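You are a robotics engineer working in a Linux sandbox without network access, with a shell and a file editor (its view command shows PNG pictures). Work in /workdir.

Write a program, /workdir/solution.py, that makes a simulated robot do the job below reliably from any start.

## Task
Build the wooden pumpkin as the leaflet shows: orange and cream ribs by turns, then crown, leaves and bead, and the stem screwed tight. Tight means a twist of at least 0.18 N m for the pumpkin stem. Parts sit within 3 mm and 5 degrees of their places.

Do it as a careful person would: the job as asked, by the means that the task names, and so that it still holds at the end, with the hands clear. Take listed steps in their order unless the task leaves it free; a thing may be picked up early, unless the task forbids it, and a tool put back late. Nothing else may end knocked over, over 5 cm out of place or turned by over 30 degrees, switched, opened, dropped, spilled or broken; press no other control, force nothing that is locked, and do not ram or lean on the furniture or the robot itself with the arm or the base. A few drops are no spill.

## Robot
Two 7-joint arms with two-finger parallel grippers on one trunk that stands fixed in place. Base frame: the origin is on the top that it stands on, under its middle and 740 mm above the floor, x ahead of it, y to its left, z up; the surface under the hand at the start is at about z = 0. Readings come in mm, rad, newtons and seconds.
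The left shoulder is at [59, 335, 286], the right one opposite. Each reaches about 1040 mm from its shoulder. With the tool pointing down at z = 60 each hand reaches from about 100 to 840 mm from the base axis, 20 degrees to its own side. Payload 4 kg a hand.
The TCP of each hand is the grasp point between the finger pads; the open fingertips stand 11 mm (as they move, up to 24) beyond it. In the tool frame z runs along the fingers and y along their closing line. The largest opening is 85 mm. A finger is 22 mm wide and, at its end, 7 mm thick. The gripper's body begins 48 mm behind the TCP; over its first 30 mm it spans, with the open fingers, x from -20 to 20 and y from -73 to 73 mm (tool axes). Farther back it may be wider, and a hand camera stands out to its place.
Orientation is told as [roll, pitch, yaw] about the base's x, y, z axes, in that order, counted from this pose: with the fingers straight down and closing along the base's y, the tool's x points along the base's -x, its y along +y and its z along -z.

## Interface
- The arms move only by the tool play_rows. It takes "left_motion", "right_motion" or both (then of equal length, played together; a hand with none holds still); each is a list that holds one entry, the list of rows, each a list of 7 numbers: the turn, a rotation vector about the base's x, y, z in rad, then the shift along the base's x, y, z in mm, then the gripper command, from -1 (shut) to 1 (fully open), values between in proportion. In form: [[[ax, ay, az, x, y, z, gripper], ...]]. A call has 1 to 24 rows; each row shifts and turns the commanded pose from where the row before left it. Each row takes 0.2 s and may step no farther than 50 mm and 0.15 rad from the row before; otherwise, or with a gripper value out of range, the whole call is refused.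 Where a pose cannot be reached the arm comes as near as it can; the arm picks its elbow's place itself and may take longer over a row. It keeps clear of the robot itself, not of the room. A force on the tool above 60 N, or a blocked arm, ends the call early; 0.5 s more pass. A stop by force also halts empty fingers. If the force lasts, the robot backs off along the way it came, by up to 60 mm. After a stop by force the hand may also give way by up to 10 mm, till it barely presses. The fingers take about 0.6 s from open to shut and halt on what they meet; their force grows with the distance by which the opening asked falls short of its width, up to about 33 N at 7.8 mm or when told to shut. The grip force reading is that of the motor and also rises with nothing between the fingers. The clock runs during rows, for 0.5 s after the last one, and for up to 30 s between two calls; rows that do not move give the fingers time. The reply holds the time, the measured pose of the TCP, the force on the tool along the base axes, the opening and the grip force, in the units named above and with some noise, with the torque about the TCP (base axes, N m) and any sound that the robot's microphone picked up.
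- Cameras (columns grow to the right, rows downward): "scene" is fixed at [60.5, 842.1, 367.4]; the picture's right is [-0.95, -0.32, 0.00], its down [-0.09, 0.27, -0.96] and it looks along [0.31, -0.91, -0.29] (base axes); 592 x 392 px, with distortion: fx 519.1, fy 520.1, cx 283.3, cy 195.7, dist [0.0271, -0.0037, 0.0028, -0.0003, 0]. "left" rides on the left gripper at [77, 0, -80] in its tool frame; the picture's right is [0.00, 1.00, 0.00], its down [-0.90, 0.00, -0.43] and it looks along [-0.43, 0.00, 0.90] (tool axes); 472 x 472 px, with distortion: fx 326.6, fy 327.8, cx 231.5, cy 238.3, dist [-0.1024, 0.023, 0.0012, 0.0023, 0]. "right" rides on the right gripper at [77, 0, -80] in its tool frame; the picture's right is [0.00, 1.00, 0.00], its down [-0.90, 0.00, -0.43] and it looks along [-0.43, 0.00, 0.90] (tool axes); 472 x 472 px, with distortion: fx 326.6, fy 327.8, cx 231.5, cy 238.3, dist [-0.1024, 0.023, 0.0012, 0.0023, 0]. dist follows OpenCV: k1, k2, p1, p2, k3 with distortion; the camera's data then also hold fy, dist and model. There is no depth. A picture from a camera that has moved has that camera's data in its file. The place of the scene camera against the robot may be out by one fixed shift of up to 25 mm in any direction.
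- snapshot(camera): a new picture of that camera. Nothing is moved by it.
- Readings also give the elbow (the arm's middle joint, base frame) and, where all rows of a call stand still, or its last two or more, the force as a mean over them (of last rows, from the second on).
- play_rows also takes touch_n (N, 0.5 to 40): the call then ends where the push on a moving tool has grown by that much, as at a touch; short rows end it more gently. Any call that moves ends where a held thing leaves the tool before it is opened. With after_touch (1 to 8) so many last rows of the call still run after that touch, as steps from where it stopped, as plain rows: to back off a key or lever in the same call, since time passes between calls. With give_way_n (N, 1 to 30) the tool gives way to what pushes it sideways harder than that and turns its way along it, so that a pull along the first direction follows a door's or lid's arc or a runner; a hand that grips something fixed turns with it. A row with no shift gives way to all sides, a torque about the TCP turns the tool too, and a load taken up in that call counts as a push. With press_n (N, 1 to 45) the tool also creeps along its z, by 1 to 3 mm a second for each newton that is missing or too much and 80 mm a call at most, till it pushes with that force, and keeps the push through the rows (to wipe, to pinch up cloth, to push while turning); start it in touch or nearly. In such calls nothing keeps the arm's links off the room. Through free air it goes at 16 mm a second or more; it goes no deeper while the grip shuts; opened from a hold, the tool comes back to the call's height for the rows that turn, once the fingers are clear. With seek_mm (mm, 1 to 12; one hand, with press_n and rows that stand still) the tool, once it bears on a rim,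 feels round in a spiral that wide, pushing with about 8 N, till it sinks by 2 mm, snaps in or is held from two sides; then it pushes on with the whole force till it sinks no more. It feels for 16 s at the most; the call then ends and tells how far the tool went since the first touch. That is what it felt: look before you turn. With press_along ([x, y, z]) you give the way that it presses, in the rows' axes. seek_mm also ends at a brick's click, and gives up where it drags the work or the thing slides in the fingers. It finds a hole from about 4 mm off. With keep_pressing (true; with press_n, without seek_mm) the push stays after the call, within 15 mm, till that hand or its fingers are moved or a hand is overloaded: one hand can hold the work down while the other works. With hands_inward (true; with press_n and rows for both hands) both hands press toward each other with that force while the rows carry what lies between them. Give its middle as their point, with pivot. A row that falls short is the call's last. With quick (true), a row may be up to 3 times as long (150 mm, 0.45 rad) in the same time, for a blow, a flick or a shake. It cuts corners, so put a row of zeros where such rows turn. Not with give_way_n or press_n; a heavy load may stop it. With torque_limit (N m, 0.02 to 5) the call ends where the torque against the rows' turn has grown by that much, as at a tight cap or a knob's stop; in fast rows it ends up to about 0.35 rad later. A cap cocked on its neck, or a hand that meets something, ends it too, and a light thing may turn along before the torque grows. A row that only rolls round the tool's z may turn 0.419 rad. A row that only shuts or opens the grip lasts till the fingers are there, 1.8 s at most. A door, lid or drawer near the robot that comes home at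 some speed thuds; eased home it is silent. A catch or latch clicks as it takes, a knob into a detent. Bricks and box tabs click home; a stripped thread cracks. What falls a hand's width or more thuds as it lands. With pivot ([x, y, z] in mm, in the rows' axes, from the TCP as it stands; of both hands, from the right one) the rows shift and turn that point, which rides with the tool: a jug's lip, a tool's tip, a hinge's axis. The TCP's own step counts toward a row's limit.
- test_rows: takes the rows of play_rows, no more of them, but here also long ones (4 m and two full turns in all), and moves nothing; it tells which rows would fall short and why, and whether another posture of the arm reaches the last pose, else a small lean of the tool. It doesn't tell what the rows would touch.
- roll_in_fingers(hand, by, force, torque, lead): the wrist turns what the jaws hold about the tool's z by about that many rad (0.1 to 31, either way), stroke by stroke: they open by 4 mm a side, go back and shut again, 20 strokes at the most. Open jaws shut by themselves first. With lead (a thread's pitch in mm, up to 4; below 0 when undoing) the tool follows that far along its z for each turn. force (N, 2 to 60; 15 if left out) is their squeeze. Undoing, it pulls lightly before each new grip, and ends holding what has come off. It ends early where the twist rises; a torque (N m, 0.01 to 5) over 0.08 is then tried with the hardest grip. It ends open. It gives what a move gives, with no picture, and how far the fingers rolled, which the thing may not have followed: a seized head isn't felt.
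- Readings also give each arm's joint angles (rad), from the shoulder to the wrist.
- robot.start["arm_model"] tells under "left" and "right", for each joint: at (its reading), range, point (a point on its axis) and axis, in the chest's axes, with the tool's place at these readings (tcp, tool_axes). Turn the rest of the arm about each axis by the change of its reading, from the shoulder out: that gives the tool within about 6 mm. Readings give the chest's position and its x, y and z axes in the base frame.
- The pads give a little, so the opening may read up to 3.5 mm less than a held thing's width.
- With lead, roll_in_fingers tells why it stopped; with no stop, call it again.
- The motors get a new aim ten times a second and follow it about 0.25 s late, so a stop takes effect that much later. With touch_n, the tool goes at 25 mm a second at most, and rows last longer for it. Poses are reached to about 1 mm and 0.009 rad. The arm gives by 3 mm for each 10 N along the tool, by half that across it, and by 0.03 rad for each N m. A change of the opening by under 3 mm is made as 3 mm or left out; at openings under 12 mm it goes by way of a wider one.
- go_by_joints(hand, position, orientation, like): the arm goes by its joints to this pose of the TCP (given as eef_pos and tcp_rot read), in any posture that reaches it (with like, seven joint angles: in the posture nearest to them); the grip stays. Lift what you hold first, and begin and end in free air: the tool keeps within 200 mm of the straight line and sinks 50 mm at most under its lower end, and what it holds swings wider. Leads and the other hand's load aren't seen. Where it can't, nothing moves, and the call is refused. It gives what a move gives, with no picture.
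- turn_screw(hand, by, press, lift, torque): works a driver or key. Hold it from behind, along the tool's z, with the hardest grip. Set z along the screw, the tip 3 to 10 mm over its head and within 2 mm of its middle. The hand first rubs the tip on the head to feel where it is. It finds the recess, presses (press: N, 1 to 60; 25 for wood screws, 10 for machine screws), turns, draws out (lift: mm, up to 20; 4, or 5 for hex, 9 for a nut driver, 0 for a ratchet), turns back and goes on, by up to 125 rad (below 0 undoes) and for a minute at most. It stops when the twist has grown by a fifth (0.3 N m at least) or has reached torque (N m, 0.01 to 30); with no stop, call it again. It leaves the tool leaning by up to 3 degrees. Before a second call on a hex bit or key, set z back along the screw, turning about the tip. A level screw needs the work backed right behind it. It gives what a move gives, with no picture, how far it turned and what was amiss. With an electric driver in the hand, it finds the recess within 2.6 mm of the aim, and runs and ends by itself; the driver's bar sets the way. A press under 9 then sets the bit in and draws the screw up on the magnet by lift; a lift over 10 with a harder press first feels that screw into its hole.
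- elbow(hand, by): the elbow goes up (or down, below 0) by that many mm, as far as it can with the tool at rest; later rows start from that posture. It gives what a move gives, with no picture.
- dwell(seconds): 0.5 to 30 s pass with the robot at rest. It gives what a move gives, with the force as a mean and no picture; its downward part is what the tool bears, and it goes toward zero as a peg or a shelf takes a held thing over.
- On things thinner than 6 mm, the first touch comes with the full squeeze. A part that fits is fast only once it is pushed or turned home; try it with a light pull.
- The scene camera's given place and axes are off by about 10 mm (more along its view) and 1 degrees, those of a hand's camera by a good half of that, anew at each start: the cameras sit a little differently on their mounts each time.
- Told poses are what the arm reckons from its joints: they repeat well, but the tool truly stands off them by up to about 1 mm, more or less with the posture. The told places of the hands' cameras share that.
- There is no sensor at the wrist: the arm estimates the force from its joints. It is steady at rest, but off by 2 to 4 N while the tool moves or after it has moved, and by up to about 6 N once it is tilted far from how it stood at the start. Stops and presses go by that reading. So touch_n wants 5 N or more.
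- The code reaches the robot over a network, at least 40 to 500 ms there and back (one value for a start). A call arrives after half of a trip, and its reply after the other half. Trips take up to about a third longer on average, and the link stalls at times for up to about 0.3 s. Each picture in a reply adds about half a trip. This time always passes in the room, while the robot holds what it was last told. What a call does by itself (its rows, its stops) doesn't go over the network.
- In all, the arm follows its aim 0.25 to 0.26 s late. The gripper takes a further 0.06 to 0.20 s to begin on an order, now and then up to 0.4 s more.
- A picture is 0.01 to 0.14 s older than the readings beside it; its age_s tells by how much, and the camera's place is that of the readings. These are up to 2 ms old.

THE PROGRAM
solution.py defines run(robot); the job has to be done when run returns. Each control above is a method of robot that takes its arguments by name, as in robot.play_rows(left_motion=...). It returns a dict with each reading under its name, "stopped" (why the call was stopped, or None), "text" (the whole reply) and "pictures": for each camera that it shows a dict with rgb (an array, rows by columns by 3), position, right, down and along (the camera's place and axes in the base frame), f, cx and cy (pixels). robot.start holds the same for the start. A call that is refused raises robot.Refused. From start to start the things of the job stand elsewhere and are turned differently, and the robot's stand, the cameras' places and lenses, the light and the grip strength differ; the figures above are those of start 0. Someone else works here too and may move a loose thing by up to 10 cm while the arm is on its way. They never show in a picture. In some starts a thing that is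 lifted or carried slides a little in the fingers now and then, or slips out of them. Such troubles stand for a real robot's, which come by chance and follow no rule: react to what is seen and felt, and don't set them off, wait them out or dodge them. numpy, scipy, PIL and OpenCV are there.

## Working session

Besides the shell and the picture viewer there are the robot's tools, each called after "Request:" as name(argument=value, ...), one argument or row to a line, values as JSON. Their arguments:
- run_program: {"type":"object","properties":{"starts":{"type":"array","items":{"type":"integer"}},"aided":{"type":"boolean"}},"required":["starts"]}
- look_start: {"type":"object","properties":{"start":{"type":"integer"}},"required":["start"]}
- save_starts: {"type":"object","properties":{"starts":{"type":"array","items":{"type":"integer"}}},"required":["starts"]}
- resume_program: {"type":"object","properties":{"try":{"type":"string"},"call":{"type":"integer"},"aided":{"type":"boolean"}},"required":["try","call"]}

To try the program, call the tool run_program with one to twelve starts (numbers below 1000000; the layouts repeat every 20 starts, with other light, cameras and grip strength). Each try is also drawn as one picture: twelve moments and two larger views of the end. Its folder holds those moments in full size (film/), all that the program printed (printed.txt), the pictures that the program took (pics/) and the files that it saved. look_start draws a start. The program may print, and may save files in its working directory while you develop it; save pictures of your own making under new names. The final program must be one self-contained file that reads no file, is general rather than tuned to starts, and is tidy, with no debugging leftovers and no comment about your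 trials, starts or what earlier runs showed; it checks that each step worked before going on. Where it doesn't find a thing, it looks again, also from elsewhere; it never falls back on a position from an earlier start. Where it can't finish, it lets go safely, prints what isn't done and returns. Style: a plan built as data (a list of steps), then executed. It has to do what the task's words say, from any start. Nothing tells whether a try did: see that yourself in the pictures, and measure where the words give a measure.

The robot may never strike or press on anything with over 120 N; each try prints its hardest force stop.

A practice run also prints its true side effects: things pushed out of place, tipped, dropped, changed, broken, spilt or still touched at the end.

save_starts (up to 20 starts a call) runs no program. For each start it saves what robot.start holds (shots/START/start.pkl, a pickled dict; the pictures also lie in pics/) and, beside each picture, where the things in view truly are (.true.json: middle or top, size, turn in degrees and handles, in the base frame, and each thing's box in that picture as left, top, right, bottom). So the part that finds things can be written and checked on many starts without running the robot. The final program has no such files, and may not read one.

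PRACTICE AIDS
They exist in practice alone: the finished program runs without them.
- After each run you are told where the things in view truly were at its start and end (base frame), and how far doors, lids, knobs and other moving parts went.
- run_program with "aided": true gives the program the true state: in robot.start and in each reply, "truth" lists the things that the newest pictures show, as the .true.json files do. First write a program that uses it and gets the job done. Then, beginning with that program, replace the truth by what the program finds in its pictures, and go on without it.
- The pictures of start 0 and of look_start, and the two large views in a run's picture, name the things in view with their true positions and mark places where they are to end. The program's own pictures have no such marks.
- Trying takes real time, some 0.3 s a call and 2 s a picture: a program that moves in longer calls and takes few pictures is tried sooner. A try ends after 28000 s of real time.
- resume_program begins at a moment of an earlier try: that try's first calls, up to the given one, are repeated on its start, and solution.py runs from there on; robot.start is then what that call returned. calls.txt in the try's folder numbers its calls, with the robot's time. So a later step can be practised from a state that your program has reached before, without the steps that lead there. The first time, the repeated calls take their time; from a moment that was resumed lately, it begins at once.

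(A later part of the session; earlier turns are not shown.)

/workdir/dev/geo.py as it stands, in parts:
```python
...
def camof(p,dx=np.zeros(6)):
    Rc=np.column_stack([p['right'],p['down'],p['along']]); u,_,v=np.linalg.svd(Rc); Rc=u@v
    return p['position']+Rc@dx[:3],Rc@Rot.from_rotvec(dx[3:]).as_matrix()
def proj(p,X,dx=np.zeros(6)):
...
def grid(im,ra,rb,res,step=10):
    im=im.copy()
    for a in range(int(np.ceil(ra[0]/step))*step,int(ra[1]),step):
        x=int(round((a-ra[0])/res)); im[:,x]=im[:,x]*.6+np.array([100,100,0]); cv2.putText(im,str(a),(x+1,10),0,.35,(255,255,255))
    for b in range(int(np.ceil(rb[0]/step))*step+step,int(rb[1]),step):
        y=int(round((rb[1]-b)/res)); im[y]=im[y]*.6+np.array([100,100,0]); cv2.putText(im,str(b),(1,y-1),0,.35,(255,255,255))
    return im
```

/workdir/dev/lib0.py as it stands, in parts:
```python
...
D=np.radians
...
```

View /workdir/pics/a.png

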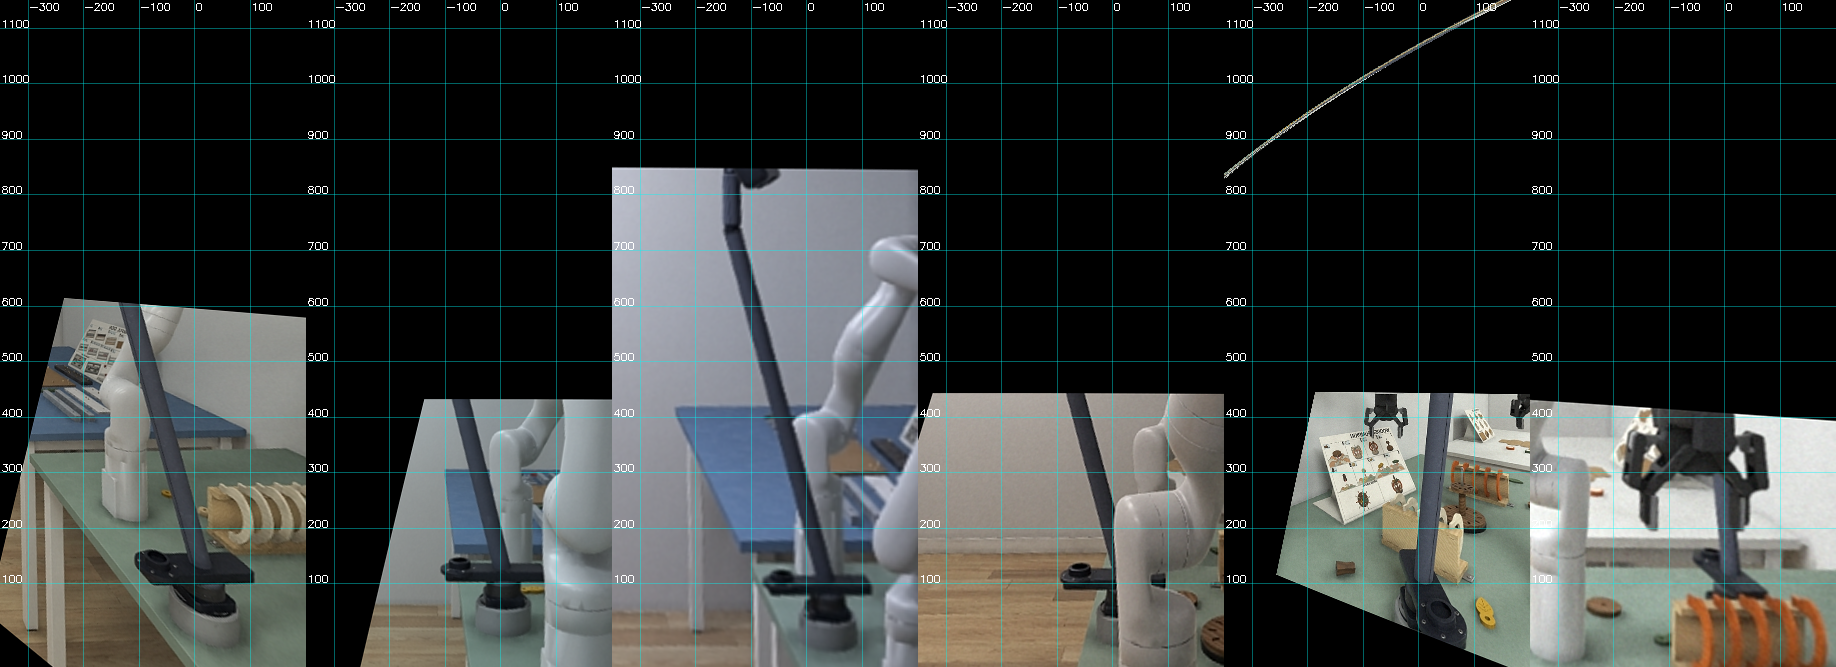

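```bash
cd /workdir
mkdir -p src; cat > src/a_geometry.py <<'E'
"""Builds the wooden pumpkin: ribs by turns, then crown, leaves, bead and the stem screwed tight.

All lengths are in mm, all poses are 4 x 4 matrices in the robot's base frame.
"""
import itertools
from collections import namedtuple
from functools import lru_cache

import cv2
import numpy as np
from numpy import radians
from numpy.linalg import inv, norm
from scipy.ndimage import gaussian_filter1d, map_coordinates
from scipy.optimize import least_squares
from scipy.spatial.transform import Rotation


class Failed(Exception):
    """Something that was tried did not work."""


# ------------------------------------------------------------------ geometry

def shift(x=0.0, y=0.0, z=0.0):
    pose = np.eye(4)
    pose[:3, 3] = x, y, z
    return pose


def turn(x=0.0, y=0.0, z=0.0):
    """The pose that a rotation vector stands for."""
    pose = np.eye(4)
    pose[:3, :3] = cv2.Rodrigues(np.array([x, y, z], float))[0]
    return pose


def nudge(change):
    """A shift and a rotation vector, six numbers, as a pose."""
    return shift(*change[:3]) @ turn(*change[3:])


def flat(x, y, yaw, z=0.0):
    return shift(x, y, z) @ turn(z=yaw)


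def yaw_of(pose):
    return np.arctan2(pose[1, 0], pose[0, 0])


def turn_between(start, end):
    """The rotation vector, in base axes, that leads from one pose to the other."""
    return Rotation.from_matrix(end[:3, :3] @ start[:3, :3].T).as_rotvec()


def carry(pose, points):
    """The points as they lie after a pose, or after each of a stack of poses."""
    points = np.asarray(points, float)
    if pose.ndim == 2:
        return points @ pose[:3, :3].T + pose[:3, 3]
    return points @ pose[:, :3, :3].transpose(0, 2, 1) + pose[:, None, :3, 3]


def unit(vectors):
    return vectors / np.maximum(norm(vectors, axis=-1, keepdims=True), 1e-9)


def wrap(angle):
    return (angle + np.pi) % (2 * np.pi) - np.pi


def circle(radius, corners=48):
    angles = np.arange(corners) * 2 * np.pi / corners
    return radius * np.column_stack([np.cos(angles), np.sin(angles)])


def oblong(x0, x1, y0, y1):
    return np.array([[x0, y0], [x1, y0], [x1, y1], [x0, y1]], float)


def anticlockwise(outline):
    outline = np.asarray(outline, float)
    return outline if cv2.contourArea(outline.astype(np.float32), True) > 0 else outline[::-1]


# Points on edges, each with its direction, the normals of the two faces that meet there,
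# and whether it lies on the rim of a (dark) hole.
Edges = namedtuple("Edges", "point along face other_face rim")


def edge_points(starts, ends, face, other_face, rim=False, spacing=2.5):
    counts = np.maximum(1, np.round(norm(ends - starts, axis=1) / spacing)).astype(int)
    edge = np.repeat(np.arange(len(starts)), counts)
    part = np.concatenate([(np.arange(n) + 0.5) / n for n in counts])[:, None]
    return Edges(starts[edge] + part * (ends - starts)[edge], unit(ends - starts)[edge],
                 face[edge], other_face[edge], np.full(len(edge), rim))


def join_edges(several):
    return Edges(*(np.concatenate(column) for column in zip(*several)))


class Solid:
    """An outline drawn out along z. The levels are heights or pairs of height and scale."""

    def __init__(self, outline, levels, holes=(), frame=np.eye(4)):
        self.outline = anticlockwise(outline)
        self.heights, self.scales = np.array([(z, 1.0) if np.isscalar(z) else z for z in levels], float).T
        self.holes = [anticlockwise(hole) for hole in holes]
        self.frame, self.inverse = frame, inv(frame)
        self.low = np.append(self.outline.min(0), self.heights[0])
        self.high = np.append(self.outline.max(0), self.heights[-1])
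        self.cell = max(0.25, (self.high - self.low)[:2].max() / 300)
        self.corner = self.low[:2] - 20 * self.cell
        inside = np.zeros(((self.high - self.low)[1::-1] / self.cell).astype(int) + 41, np.uint8)
        cv2.fillPoly(inside, [np.round((self.outline - self.corner) / self.cell).astype(np.int32)], 1)
        self.field = self.cell * (cv2.distanceTransform(1 - inside, cv2.DIST_L2, 5)
                                  - cv2.distanceTransform(inside, cv2.DIST_L2, 5) + inside)

    def distance(self, local):
        """Signed distance of points given in the solid's own frame."""
        z = local[..., 2]
        scale = np.interp(z, self.heights, self.scales)
        cells = (local[..., :2] / scale[..., None] - self.corner) / self.cell
        held = np.clip(cells, 0, np.array(self.field.shape[::-1]) - 1)
        index = np.round(held).astype(int)
        across = scale * (self.field[index[..., 1], index[..., 0]] + self.cell * norm(cells - held, axis=-1))
        beyond = np.maximum(self.heights[0] - z, z - self.heights[-1])
        return np.where((across > 0) & (beyond > 0), np.hypot(across, beyond), np.maximum(across, beyond))

    def blocks(self, points, eye, margin):
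        """Which of the points the solid hides from the eye (both in the solid's own frame)."""
        way = eye - points
        way = np.where(np.abs(way) < 1e-6, 1e-6, way)
        room = max(margin, 0.0)
        first, last = (self.low - room - points) / way, (self.high + room - points) / way
        enter = np.maximum(np.minimum(first, last).max(1), 0)
        leave = np.minimum(np.maximum(first, last).min(1), 1)
        hidden = leave > enter
        steps = enter[hidden, None] + (leave - enter)[hidden, None] * np.linspace(0.02, 0.98, 24)
        rays = points[hidden, None] + steps[..., None] * way[hidden, None]
        hidden[hidden] = self.distance(rays).min(1) < margin
        return hidden

    def edges(self):
        rings = np.array([np.column_stack([self.outline * scale, np.full(len(self.outline), z)])
                          for z, scale in zip(self.heights, self.scales)])
        ahead = np.roll(rings, -1, axis=1)
        sides = unit(np.cross((ahead - rings)[:-1], rings[1:] - rings[:-1]))
        up = np.broadcast_to([0.0, 0.0, 1.0], rings[0].shape)
        faces = [-up, *sides, up]
        found = [edge_points(rings[k], ahead[k], faces[k], faces[k + 1]) for k in range(len(rings))]
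        found += [edge_points(rings[k], rings[k + 1], sides[k], np.roll(sides[k], 1, axis=0), spacing=1.5)
                  for k in range(len(sides))]
        for hole in self.holes:
            ring = np.column_stack([hole, np.full(len(hole), self.heights[-1])])
            ahead = np.roll(ring, -1, axis=0)
            up = np.broadcast_to([0.0, 0.0, 1.0], ring.shape)
            found.append(edge_points(ring, ahead, up, unit(np.cross(up, ahead - ring)), True, 2.0))
        point, along, face, other_face, rim = join_edges(found)
        axes = self.frame[:3, :3].T
        return Edges(carry(self.frame, point), along @ axes, face @ axes, other_face @ axes, rim)


def block(x0, x1, y0, y1, z0, z1, **more):
    return Solid(oblong(x0, x1, y0, y1), [z0, z1], **more)


class Shape:
    """A rigid thing made of solids, with a thinned-out set of points on it for clearance checks."""

    def __init__(self, *solids, spacing=8.0):
        self.solids = solids
        self.edges = join_edges([solid.edges() for solid in solids])
        outer = self.edges.point[~self.edges.rim]
        self.points = outer[np.unique(np.round(outer / spacing), axis=0, return_index=True)[1]]
        self.low, self.high = outer.min(0), outer.max(0)
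        self.middle = (self.low + self.high) / 2

    def distance(self, pose, points, within=60.0):
        """Distance of the points from the thing at this pose, exact up to the given size."""
        local = carry(inv(pose), points)
        result = norm(np.maximum(0, np.maximum(self.low - local, local - self.high)), axis=-1)
        near = result < within
        if near.any():
            result[near] = np.min([solid.distance(carry(solid.inverse, local[near])) for solid in self.solids], 0)
        return result

    def hides(self, pose, points, eye, margin):
        hidden = np.zeros(len(points), bool)
        for solid in self.solids:
            into = solid.inverse @ inv(pose)
            hidden |= solid.blocks(carry(into, points), carry(into, eye), margin)
        return hidden

E
cat > src/c_vision.py <<'E'

# ------------------------------------------------------------------ pictures and edge fitting

class View:
    """One picture, with the camera's pose as told and the mounting error found for that camera."""

    def __init__(self, picture, mounting=np.eye(4), hiding=()):
        self.rgb = picture["rgb"].astype(np.float32)
        self.told = np.eye(4)
        axes = np.column_stack([picture[name] for name in ("right", "down", "along")])
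        self.told[:3, :3] = Rotation.from_matrix(axes).as_matrix()
        self.told[:3, 3] = picture["position"]
        self.pose = self.told @ mounting
        self.focal = np.array([picture["f"], picture.get("fy", picture["f"])])
        self.centre = np.array([picture["cx"], picture["cy"]])
        self.dist = picture.get("dist", np.zeros(5))
        self.size = np.array(self.rgb.shape[1::-1])
        self.hiding = list(hiding)
        self.smooth = cv2.GaussianBlur(self.rgb, (0, 0), 0.7)

    def pixels(self, points, pose=None):
        """Where points of the base frame show; those out of sight land far outside the picture."""
        pose = self.pose if pose is None else pose
        local = (points - pose[:3, 3]) @ pose[:3, :3]
        depth = np.maximum(local[..., 2], 1e-3)
        x, y = np.clip(local[..., 0] / depth, -1.3, 1.3), np.clip(local[..., 1] / depth, -1.3, 1.3)
        k1, k2, p1, p2, k3 = self.dist
        r2 = x * x + y * y
        gain = 1 + r2 * (k1 + r2 * (k2 + r2 * k3))
        bent = np.stack([x * gain + 2 * p1 * x * y + p2 * (r2 + 2 * x * x),
                         y * gain + 2 * p2 * x * y + p1 * (r2 + 2 * y * y)], -1)
        return np.where(local[..., 2:] > 1, self.centre + self.focal * bent, -1000.0)

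    def shows(self, pixels, border=0.0):
        return ((pixels >= border) & (pixels <= self.size - 1 - border)).all(-1)

    def sample(self, image, pixels):
        """The image's values at an array (rows, columns, 2) of pixel places."""
        return cv2.remap(image, pixels.astype(np.float32), None, cv2.INTER_LINEAR, borderMode=cv2.BORDER_REPLICATE)


def visible_edges(view, shape, pose, others):
    """The shape's outline and hole rims in this view: points (own frame), outward pixel normals, rim flags."""
    edges, eye = shape.edges, view.pose[:3, 3]
    sight = unit(carry(inv(pose), eye) - edges.point)
    facing, other_facing = (sight * edges.face).sum(1), (sight * edges.other_face).sum(1)
    keep = np.where(edges.rim, facing > 0.3, (facing > 0) != (other_facing > 0))
    point, along, face, other_face, rim = (column[keep] for column in edges)
    placed = carry(pose, point)
    pixels = view.pixels(placed)
    keep = view.shows(pixels, 8) & ~shape.hides(pose, placed, eye, -0.6)
    lifted = placed + 3.0 * unit(eye - placed)
    for other, other_pose in [*others, *view.hiding]:
        keep[keep] = ~other.hides(other_pose, lifted[keep], eye, 1.5)
    tangent = view.pixels(carry(pose, point + 0.5 * along)) - pixels
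    keep &= norm(tangent, axis=1) > 0.25 * 0.5 * view.focal[0] / norm(eye - placed, axis=1)
    normal = unit(tangent[:, ::-1] * [1, -1])
    outward = np.where(rim[:, None], other_face, unit(face + other_face))
    normal *= np.sign(((view.pixels(carry(pose, point + 0.5 * outward)) - pixels) * normal).sum(1))[:, None]
    return point[keep], normal[keep], rim[keep]


def edge_strength(step, rim):
    """How well a colour step (outside less inside) stands for an edge: holes must be the darker side."""
    light = step.mean(-1)
    return np.where(rim, np.maximum(-light, 0), np.sqrt(0.35 * light ** 2 + ((step - light[..., None]) ** 2).sum(-1)))


def best_pose(view, shape, poses, others, blur=1.5):
    """Of poses that lie close together, the one whose outline meets the most edges in the picture."""
    point, normal, rim = visible_edges(view, shape, poses[len(poses) // 2], others)
    if len(point) < 12:
        return poses[len(poses) // 2]
    some = slice(None, None, max(1, len(point) // 300))
    point, normal, rim = point[some], normal[some], rim[some]
    image = cv2.GaussianBlur(view.rgb, (0, 0), blur)
    pixels = view.pixels(carry(poses, point))
    step = view.sample(image, pixels + blur * normal) - view.sample(image, pixels - blur * normal)
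    strength = edge_strength(step, rim)
    return poses[(strength / (strength + 10)).sum(1).argmax()]


Matches = namedtuple("Matches", "point pixel normal weight rim tried")


def match_edges(view, shape, pose, others, reach):
    """For each visible edge point, the picture's nearest strong edge within reach pixels across it."""
    point, normal, rim = visible_edges(view, shape, pose, others)
    if not len(point):
        return Matches(point, normal, normal, np.zeros(0), rim, 0)
    pixels = view.pixels(carry(pose, point))
    offsets = np.arange(-reach - 1.5, reach + 1.51, 0.25)
    lines = pixels[:, None] + offsets[:, None] * normal[:, None]
    aside = normal[:, None, ::-1] * [0.8, -0.8]
    profile = sum(view.sample(view.smooth, lines + k * aside) for k in (-1, 0, 1)) / 3
    strength = edge_strength(4 * gaussian_filter1d(profile, 2.0, axis=1, order=1, mode="nearest"), rim[:, None])
    peaks = (strength >= np.roll(strength, 1, 1)) & (strength > np.roll(strength, -1, 1)) & (np.abs(offsets) <= reach)
    best = (peaks * strength * np.exp(-0.7 * (offsets / reach) ** 2)).argmax(1).clip(1, len(offsets) - 2)
    rows = np.arange(len(point))
    before, top, after = (strength[rows, best + k] for k in (-1, 0, 1))
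    offset = offsets[best] + 0.125 * (before - after) / np.minimum(before - 2 * top + after, -1e-6)
    found = peaks[rows, best] & (top > 2.0)
    weight = top / (top + 5.0)
    return Matches(point[found], (pixels + offset[:, None] * normal)[found], normal[found],
                   weight[found], rim[found], len(point))


def misfit(view, pose, matches, camera=None):
    """Pixel distances between the matched edges and the model at this pose."""
    return ((view.pixels(carry(pose, matches.point), camera) - matches.pixel) * matches.normal).sum(1)


Fit = namedtuple("Fit", "pose share count")


def fit_pose(views, shape, pose, spread, others=(), reaches=(5, 3, 2), axes=None):
    """Moves a shape till its edges meet those in the pictures.

    spread gives the expected error along and about the axes (the base's, through the shape's middle,
    unless a frame is given); zero keeps that freedom fixed. The result tells which share of the
    visible edge was found, and at how many points.
    """
    spread = np.asarray(spread, float)
    free = spread > 0
    axes = shift(*carry(pose, shape.middle)) if axes is None else axes
    start = inv(axes) @ pose

    def posed(amounts):
        change = np.zeros(6)
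        change[free] = amounts * spread[free]
        return axes @ nudge(change) @ start

    def errors(amounts):
        moved = posed(amounts)
        return np.concatenate([2.0 * found.weight * misfit(view, moved, found) for view, found in matched]
                              + [np.repeat(amounts, 9) / 3])

    amounts = np.zeros(free.sum())
    for reach in reaches:
        matched = [(view, match_edges(view, shape, posed(amounts), others, reach)) for view in views]
        if free.any():
            amounts = least_squares(errors, amounts, loss="cauchy", f_scale=0.5 * reach, max_nfev=25).x
    pose = posed(amounts)
    close = sum(int((np.abs(misfit(view, pose, found)) < 1.0).sum()) for view, found in matched)
    return Fit(pose, close / max(1, sum(found.tried for _, found in matched)), close)

E
cat > dev/m6.py <<'E'
exec(open('/workdir/dev/geo.py').read())
exec(open('src/a_geometry.py').read());exec(open('src/c_vision.py').read())
def base(g):
    h1,h2,a1,b1,w1,a2,b2,w2,R1,R2,R0_,hf,t2=g
    sl=lambda a,b,w:[oblong(a,b,-w/2,w/2)@turn(z=k*np.pi/5)[:2,:2].T for k in range(10)]
    return Shape(Solid(circle(R0_,120),[0,hf]),Solid(circle(R1,120),[hf,h1],sl(a1,b1,w1)),Solid(circle(11,24),[h1,h2-t2]),Solid(circle(R2,60),[h2-t2,h2],sl(a2,b2,w2)),Solid(circle(4,24),[h2,184]))
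S={s['name']:s for s in pickle.load(open('runs/005_start0/shots.pkl','rb'))}
V=[View(S[f'b{k}']['pic']) for k in range(10)]
S6={s['name']:s for s in pickle.load(open('runs/006_start0/shots.pkl','rb'))}
q=np.load('dev/q.npy')
# parametric fit: rims only + silhouettes, using affine re-parametrisation of samples
def pts(g0,g,P,rim):
    P=P.copy(); r=np.hypot(P[:,0],P[:,1]); a=np.arctan2(P[:,1],P[:,0]); k=np.round(a/(np.pi/5))*np.pi/5
    x=r*np.cos(a-k); y=r*np.sin(a-k); z=P[:,2].copy()
    for lev,(ih,ia,ib,iw) in enumerate([(0,2,3,4),(1,5,6,7)]):
        m=rim&(np.abs(P[:,2]-g0[ih])<.01); x[m]=g[ia]+(x[m]-g0[ia])*(g[ib]-g[ia])/(g0[ib]-g0[ia]); y[m]*=g[iw]/g0[iw]
    for i in (8,9,10):
        m=~rim&(np.abs(r-g0[i])<.1)&((P[:,2]<g0[11]-.01) if i==10 else (P[:,2]>g0[11]+.01)); x[m]*=g[i]/g0[i]; y[m]*=g[i]/g0[i]
    for i in (0,1): z[np.abs(P[:,2]-g0[i])<.01]=g[i]
    return np.c_[x*np.cos(k)-y*np.sin(k),x*np.sin(k)+y*np.cos(k),z]
g=np.array([23,122,44,58.5,6.8,19.3,32.2,6.9,70,37,69.5,10,12.]); m=q[7:].copy(); bp=q[:3].copy()
for it in range(4):
    B=base(g); M=[]
    for v in V:
        v.pose=v.told@nudge(m)
        f=fit_pose([v],B,flat(*bp),[3,3,3,.01,.01,.02]); M.append(match_edges(v,B,f.pose,[],2))
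    def res(x):
        gg=g.copy(); gg[:11]=x[9:20]
        out=[]
        for i,(v,mm) in enumerate(zip(V,M)):
            e=x[20+3*i:23+3*i]
            out.append(mm.weight*misfit(v,shift(*e)@flat(*x[:3]),mm._replace(point=pts(g,gg,mm.point,mm.rim)),v.told@nudge(x[3:9])))
        return np.concatenate(out+[x[20:]/.3*1.0,(x[9:20]-g[:11])/5])
    o=least_squares(res,np.r_[bp,m,g[:11],np.zeros(30)],loss='soft_l1',f_scale=.3,x_scale='jac'); x=o.x
    bp,m=x[:3],x[3:9]; g[:11]=x[9:20]
    print(np.round(bp,2),np.round(m[:3],2),np.degrees(m[3:]).round(2),g.round(2),np.median(np.abs(o.fun)).round(3),f.share)
print(x[20:].reshape(-1,3).round(2)); np.save('dev/cal0_left.npy',m)
E
time python3 dev/m6.py
```

```text
[250.82 -17.92   2.62] [1.33 1.97 2.67] [-0.21  0.51 -0.12] [ 22.08 121.04  44.39  59.25   6.41  19.36  32.35   6.74  70.18  37.16
  69.45  10.    12.  ] 0.122 0.8880368098159509
[250.89 -17.91   2.62] [1.31 1.72 3.05] [-0.21  0.51 -0.13] [ 21.13 120.25  44.47  59.33   6.43  19.39  32.4    6.75  70.29  37.21
  69.44  10.    12.  ] 0.122 0.892802450229709
[250.88 -17.91   2.62] [1.31 1.57 3.4 ] [-0.21  0.51 -0.13] [ 20.45 119.63  44.5   59.37   6.44  19.41  32.42   6.75  70.34  37.23
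  69.51  10.    12.  ] 0.123 0.8943452380952381
[250.88 -17.92   2.62] [1.32 1.45 3.77] [-0.21  0.51 -0.13] [ 19.99 119.19  44.51  59.37   6.44  19.41  32.43   6.75  70.35  37.23
  69.57  10.    12.  ] 0.122 0.9019316493313522
[[ 0.46 -0.15 -0.27]
 [-0.2   0.    0.8 ]
 [ 0.13  0.18 -0.12]
 [-0.04  0.11 -0.03]
 [-0.13 -0.12  0.87]
 [-0.08  0.    0.  ]
 [ 0.06  0.08  0.36]
 [ 0.35 -0.05  0.73]
 [-0.14  0.07  0.06]
 [ 0.03 -0.15 -0.37]]
real	0m4.295s
user	0m6.352s
sys	0m0.219s
```

```bash
cd /workdir; cat > dev/m7.py <<'E'
exec(open('/workdir/dev/m6.py').read().split("q=np.load")[0])
g=np.array([23,121.7,44.3,59.05,6.5,19.3,32.3,6.8,70,37,69.3,10,12.]); B=base(g)
def rectv(v,T,ra,rb,res):
    A,Bb=np.meshgrid(np.arange(ra[0],ra[1],res),np.arange(rb[1],rb[0],-res))
    uv=v.pixels(carry(T,np.stack([A,Bb,0*A],-1))).astype(np.float32)
    return grid(cv2.remap(np.clip(v.rgb[...,::-1]*1.3,0,255).astype(np.uint8),uv[...,0],uv[...,1],cv2.INTER_CUBIC),ra,rb,res)
ims=[]
for n in ['s0','s1']:
    v=View(S6[n]['pic']); P0=flat(250.9,-17.9,D(150.3-72))
    c=np.array([shift(x,y,z)@P0 for x in range(-6,7,1) for y in range(-6,7,1) for z in range(-6,7,1)])
    f=fit_pose([v],B,best_pose(v,B,c,[]),[5,5,5,.02,.02,.02],reaches=(4,3,2,2)); print(f.share,f.pose[:3,3],Rotation.from_matrix(f.pose[:3,:3]).as_euler('xyz',degrees=True))
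    side=np.sign(carry(inv(f.pose),v.pose[:3,3])[1])
    im=rectv(v,f.pose@shift(y=3*side)@turn(x=np.pi/2),(-20,105),(-5,195),.2)
    for z,r in [(0,69.3),(10,70),(184,4),(109.7,37)]:
        uv=v.pixels(carry(f.pose,np.c_[circle(r,60),np.full(60,z)]))
    ims.append(im)
    o=cv2.resize(v.rgb[...,::-1].clip(0,255).astype(np.uint8),None,fx=3,fy=3,interpolation=cv2.INTER_CUBIC)
    for z,r in [(0,69.3),(10,70),(184,4),(109.7,37),(60,11)]:
        for u in v.pixels(carry(f.pose,np.c_[circle(r,60),np.full(60,z)])): cv2.circle(o,tuple(np.round(u*3+1).astype(int)),1,(0,255,0),-1)
ims.append(o[130:1130,400:1020])
cv2.imwrite('pics/a.png',np.hstack([i[:1000] for i in ims]))
E
time python3 dev/m7.py
```

```text
0.8648339060710195 [248.39705355 -21.2183257    0.41987825] [ 0.45680175  0.17699343 78.21224536]
0.8057455540355677 [250.01616576 -21.85522839   0.43238412] [ 0.46551811  0.202084   78.2143093 ]
real	0m0.924s
user	0m0.911s
sys	0m0.236s
```

View /workdir/pics/a.png

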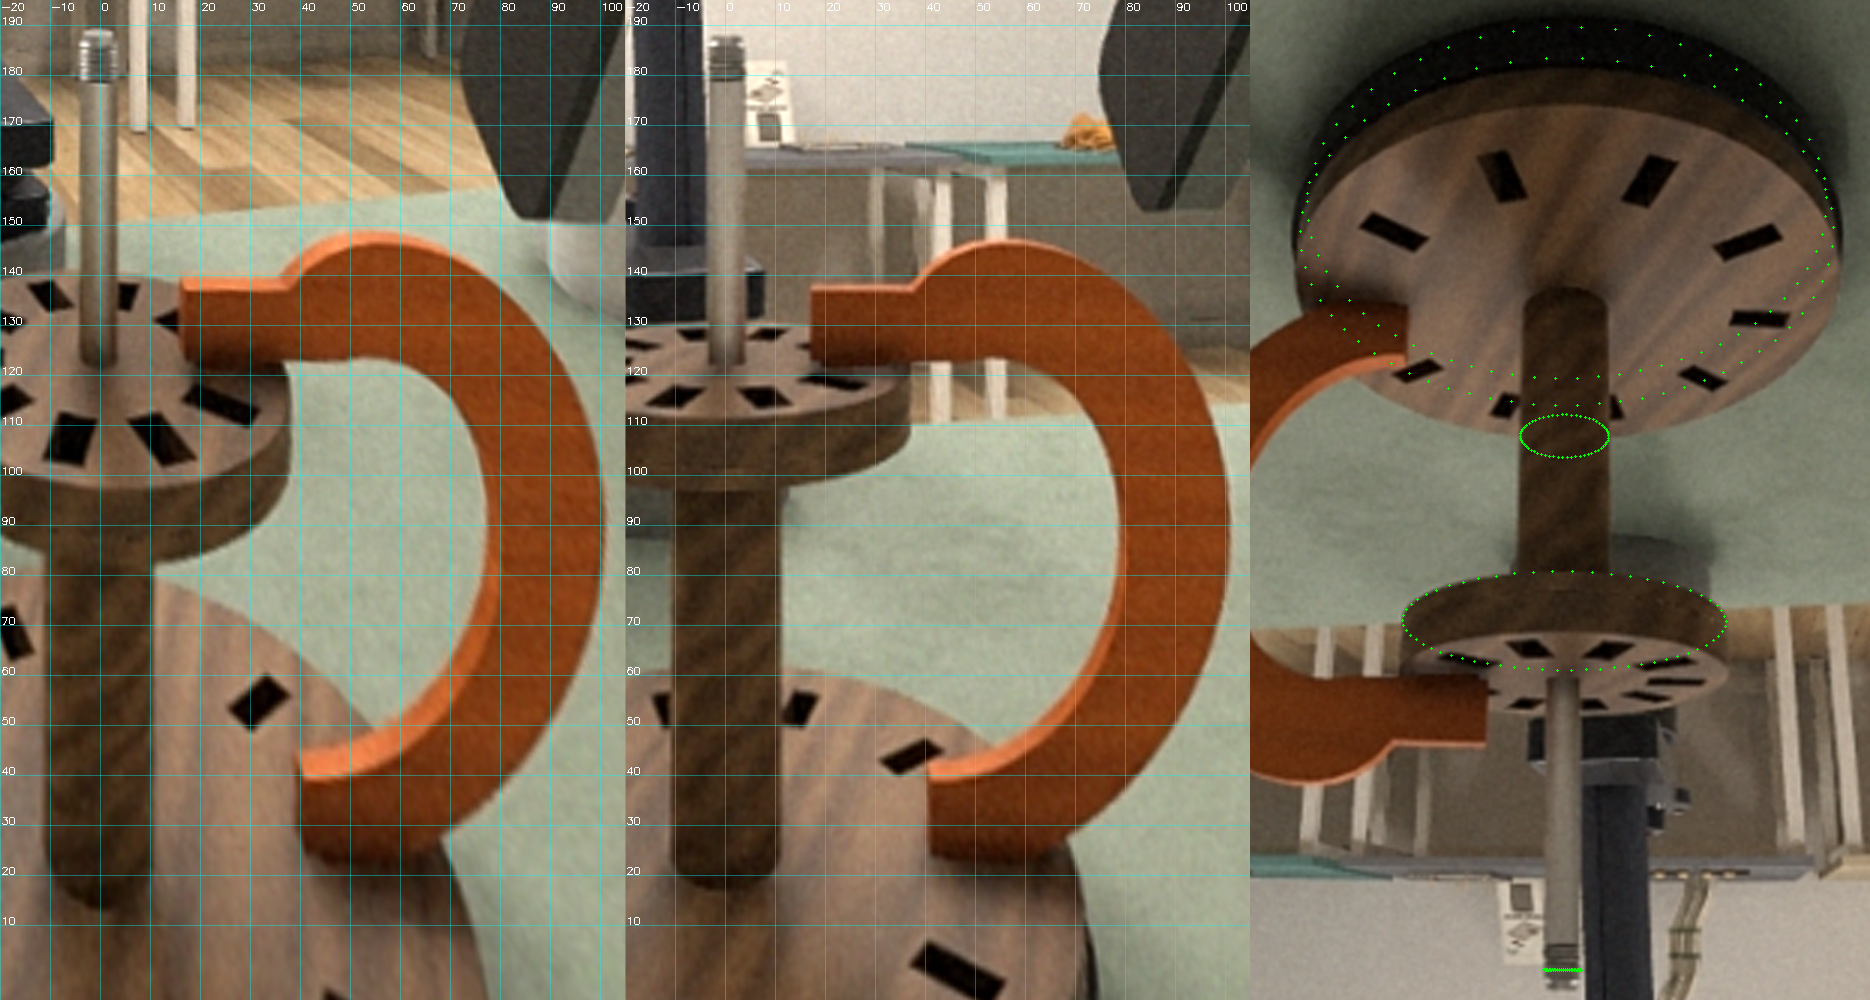

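```bash
cd /workdir; cat > dev/m8.py <<'E'
exec(open('/workdir/dev/m7.py').read().split("ims=[]")[0])
from scipy.interpolate import CubicSpline
g=np.array([24,123,44.3,59.0,6.5,19.3,32.3,6.8,70,37,70,10,12.]); B=base(g)
def spl(P,n):
    t=np.r_[0,np.cumsum(norm(np.diff(P,axis=0),axis=1))]; return CubicSpline(t,P)(np.linspace(0,t[-1],n))
f2=lambda L:np.array([((a+58.2)*.99+17,(z-284)*.99+24) for a,z in L])
outer=f2([(-14,284),(0,293.5),(13,307.5),(22,325),(26.1,348),(23,371),(12,392),(-4,404),(-20,408),(-30,405),(-37.3,398.8)])
inner=f2([(-26,384),(-16,383.3),(-6,377.5),(1.5,366),(5.2,348),(2,328),(-7,313),(-20,303.3),(-34.2,300.2)])
def rib(o,i):
    return np.vstack([[(40.8,24),(44.7,24),(44.7,16.5),(46,15),(57.3,15),(58.6,16.5),(58.6,24)],spl(o,50),[(17,137.5),(17,123),(19.7,123),(19.7,117),(21,115),(30.6,115),(31.9,117),(31.9,123)],spl(i,40)])
mk=lambda o,i:Shape(Solid(rib(o,i),[-3,3],frame=turn(x=np.pi/2)))
VS=[]
for n in ['s0','s1']:
    v=View(S6[n]['pic']); P0=flat(250.9,-17.9,D(150.3-72))
    c=np.array([shift(x,y,z)@P0 for x in range(-6,7,1) for y in range(-6,7,1) for z in range(-6,7,1)])
    f=fit_pose([v],B,best_pose(v,B,c,[]),[5,5,5,.02,.02,.02],reaches=(4,3,2,2)); VS.append([v,f.pose,[(B,f.pose)],False])
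    print(f.share)
for n in ['side0','side1','side2','side3']:
    v=View(S[n]['pic']); P0=shift(499,73,260)@turn(z=-np.pi/2)
    c=np.array([shift(x,y,z)@P0 for x in range(-8,9,2) for y in range(-8,9,1) for z in range(-8,9,1)])
    fing=[(Shape(block(-12,12,-14,14,0,100)),shift(499,1,376)@turn(z=np.pi/2))]
    VS.append([v,best_pose(v,mk(outer,inner),c,fing),fing,True])
for it in range(6):
    Rb=mk(outer,inner); PP=[];EE=[]
    for e in VS:
        v,P,o,free=e
        if free: e[1]=P=fit_pose([v],Rb,P,[3,3,3,.01,.01,.01],o).pose
        m=match_edges(v,Rb,P,o,3); r=misfit(v,P,m)
        gx=misfit(v,P@shift(x=1),m)-r; gz=misfit(v,P@shift(z=1),m)-r
        d=-r[:,None]*np.c_[gx,gz]/(gx**2+gz**2)[:,None]
        PP.append(m.point[:,[0,2]]); EE.append(d)
        if it==5:
            out=[]
            for name,c,rad,k in [('innerend',(17,130),4,0),('ut_in',(19.7,120),1.5,0),('ut_out',(31.9,120),1.5,0),('ut_bot',(26,115),3,1),('armtop',(27,137.5),6,1),('armbot',(42,123),4,1),('lt_in',(44.7,20),2,0),('lt_out',(58.6,20),2,0),('lt_bot',(52,15),4,1),('lowend',(40.8,32),4,0),('belly',(100,86),6,0)]:
                s=norm(PP[-1]-c,axis=1)<rad
                out.append(f'{name} {np.median(d[s,k]):.2f}' if s.any() else '')
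            print(np.median(np.abs(r)).round(2),*out)
    PP=np.vstack(PP);EE=np.vstack(EE)
    for C in (outer,inner):
        for k in range(1,len(C)-1):
            s=norm(PP-C[k],axis=1)<5
            if s.sum()>3: C[k]+=np.median(EE[s],0)*.8
print(outer.round(1).tolist(),inner.round(1).tolist())
E
time python3 dev/m8.py
cat > dev/m9.py <<'E'
exec(open('/workdir/dev/m7.py').read().split("ims=[]")[0])
m=nudge([1.31,2.3,1.7,D(-.21),D(.51),D(-.13)])
S3={s['name']:s for s in pickle.load(open('runs/003_start0/shots.pkl','rb'))}
S4={s['name']:s for s in pickle.load(open('runs/004_start0/shots.pkl','rb'))}
T=lambda z:shift(300,340.5,z)@turn(z=-np.pi/2)
ims=[rectv(View(S3['rack0']['pic'],m),T(113),(-10,110),(0,150),.3),rectv(View(S['pre0']['pic'],m),T(113),(-10,110),(0,150),.3),rectv(View(S3['rack0']['pic'],m),T(14),(-10,110),(0,150),.3),rectv(View(S['pre0']['pic'],m),T(14),(-10,110),(0,150),.3)]
i2=[rectv(View(S4['part1']['pic'],m),flat(394,387,D(-164),8),(-50,50),(-35,35),.25),rectv(View(S4['part2']['pic']),flat(345,-400,D(-70),8),(-50,50),(-35,35),.25),rectv(View(S4['part0']['pic'],m),flat(521,295,0,12),(-50,50),(-35,35),.25),rectv(View(S4['part3']['pic']),flat(400,-477,D(148),12),(-50,50),(-35,35),.25)]
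cv2.imwrite('pics/a.png',np.vstack([np.hstack(ims),np.hstack(i2)]))
E
python3 dev/m9.py
```

```text
0.8444948921679909
0.8068027210884354
0.3 innerend -0.18    armtop 0.61 armbot 0.97    lowend 0.23 belly 0.21
0.3 innerend 0.21    armtop -0.78 armbot 0.91    lowend 0.59 belly 0.25
0.23 innerend -0.15   ut_bot 1.46 armtop -0.13 armbot 0.29 lt_in -0.64 lt_out -0.06 lt_bot 0.11 lowend 0.41 belly 0.03
0.17 innerend -0.17   ut_bot 1.11 armtop -0.17 armbot 0.12 lt_in -0.76 lt_out -0.29 lt_bot 0.40 lowend 0.20 belly 0.04
0.23 innerend -0.14   ut_bot 1.43 armtop -0.12 armbot 0.31 lt_in -0.87 lt_out -0.12 lt_bot 0.21 lowend 0.04 belly 0.03
0.22 innerend -0.07   ut_bot 1.23 armtop -0.26 armbot 0.46 lt_in -1.01 lt_out -0.25 lt_bot 0.16 lowend 0.08 belly -0.02
[[60.8, 24.0], [74.7, 33.3], [87.4, 47.3], [96.2, 64.6], [100.6, 87.4], [97.7, 110.2], [87.0, 131.3], [71.3, 144.0], [54.8, 146.7], [44.7, 144.2], [37.7, 137.7]] [[48.9, 123.0], [59.1, 123.4], [69.4, 117.2], [76.8, 105.4], [80.4, 87.4], [77.0, 67.4], [68.0, 52.4], [55.1, 42.4], [40.8, 40.0]]
real	0m1.497s
user	0m1.455s
sys	0m0.234s
```

View /workdir/pics/a.png

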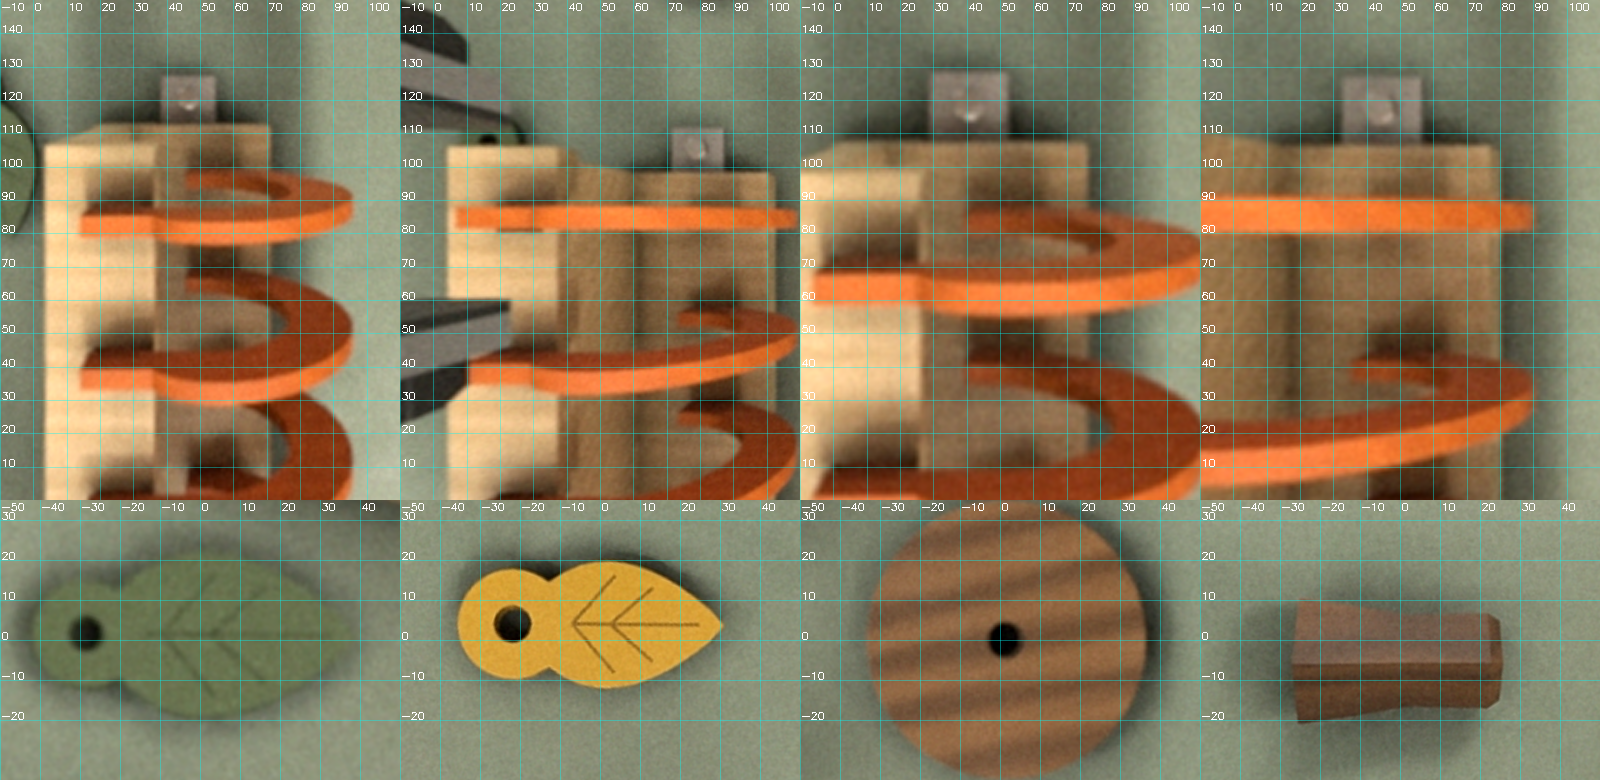

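```bash
cd /workdir
cat > dev/k1.py <<'E'
import pickle
exec(open('src/a_geometry.py').read())
np.set_printoptions(precision=3,suppress=True)
for s in [0,6]:
  d=pickle.load(open(f'shots/{s}/start.pkl','rb'))
  for h in ['left','right']:
    m=d['arm_model'][h]; T=np.eye(4); P=[];A=[]
    for a,p,ax in zip(m['at'],m['point'],m['axis']):
        P.append(carry(T,p)); A.append(T[:3,:3]@ax)
        T=T@shift(*p)@turn(*(-a*unit(np.array(ax))))@shift(*-np.array(p))
    print(h,np.round(P,1).tolist(),np.round(A,2).tolist(),carry(T,m['tcp']),(T[:3,:3]@np.array(m['tool_axes']).T).round(3).tolist())
E
python3 dev/k1.py
```

```text
left [[60.0, 330.0, -128.3], [60.0, 335.4, 0.0], [60.0, 341.7, 210.5], [60.0, 335.3, 420.7], [60.0, 328.9, 629.2], [60.0, 328.8, 735.1], [60.0, 328.6, 902.5]] [[0.0, 0.0, -1.0], [-0.0, 1.0, 0.0], [0.0, -0.0, 1.0], [-0.0, 1.0, -0.0], [0.0, 0.0, 1.0], [-0.0, 1.0, -0.0], [0.0, 0.0, 1.0]] [  60.052  328.57  1044.569] [[-1.0, -0.0, 0.0], [0.0, -1.0, 0.0], [0.0, 0.0, 1.0]]
right [[60.0, -330.0, -128.3], [60.0, -335.4, 0.0], [60.0, -341.7, 210.4], [59.9, -335.5, 420.8], [60.0, -329.1, 629.3], [60.0, -328.9, 735.2], [60.0, -328.7, 902.6]] [[0.0, 0.0, 1.0], [0.0, 1.0, 0.0], [-0.0, -0.0, -1.0], [-0.0, 1.0, 0.0], [0.0, 0.0, -1.0], [0.0, 1.0, 0.0], [0.0, -0.0, -1.0]] [  60.015 -328.709 1044.747] [[-1.0, -0.0, -0.0], [0.0, -1.0, 0.0], [-0.0, 0.0, 1.0]]
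left [[60.0, 330.0, -128.3], [60.0, 335.4, 0.0], [60.0, 341.7, 210.5], [59.9, 335.4, 420.8], [59.9, 329.0, 629.3], [59.9, 328.8, 735.2], [59.9, 328.7, 902.7]] [[0.0, 0.0, -1.0], [-0.0, 1.0, 0.0], [-0.0, 0.0, 1.0], [-0.0, 1.0, -0.0], [0.0, -0.0, 1.0], [-0.0, 1.0, -0.0], [0.0, -0.0, 1.0]] [  59.901  328.673 1044.746] [[-1.0, 0.0, 0.0], [-0.0, -1.0, -0.0], [0.0, -0.0, 1.0]]
right [[60.0, -330.0, -128.3], [60.0, -335.4, 0.0], [60.0, -341.8, 210.4], [60.0, -335.3, 420.8], [59.9, -329.0, 629.2], [60.0, -328.8, 735.1], [60.0, -328.6, 902.5]] [[0.0, 0.0, 1.0], [0.0, 1.0, 0.0], [0.0, -0.0, -1.0], [0.0, 1.0, 0.0], [0.0, 0.0, -1.0], [0.0, 1.0, 0.0], [0.0, 0.0, -1.0]] [  59.996 -328.569 1044.645] [[-1.0, -0.0, -0.0], [0.0, -1.0, -0.0], [-0.0, -0.0, 1.0]]
```

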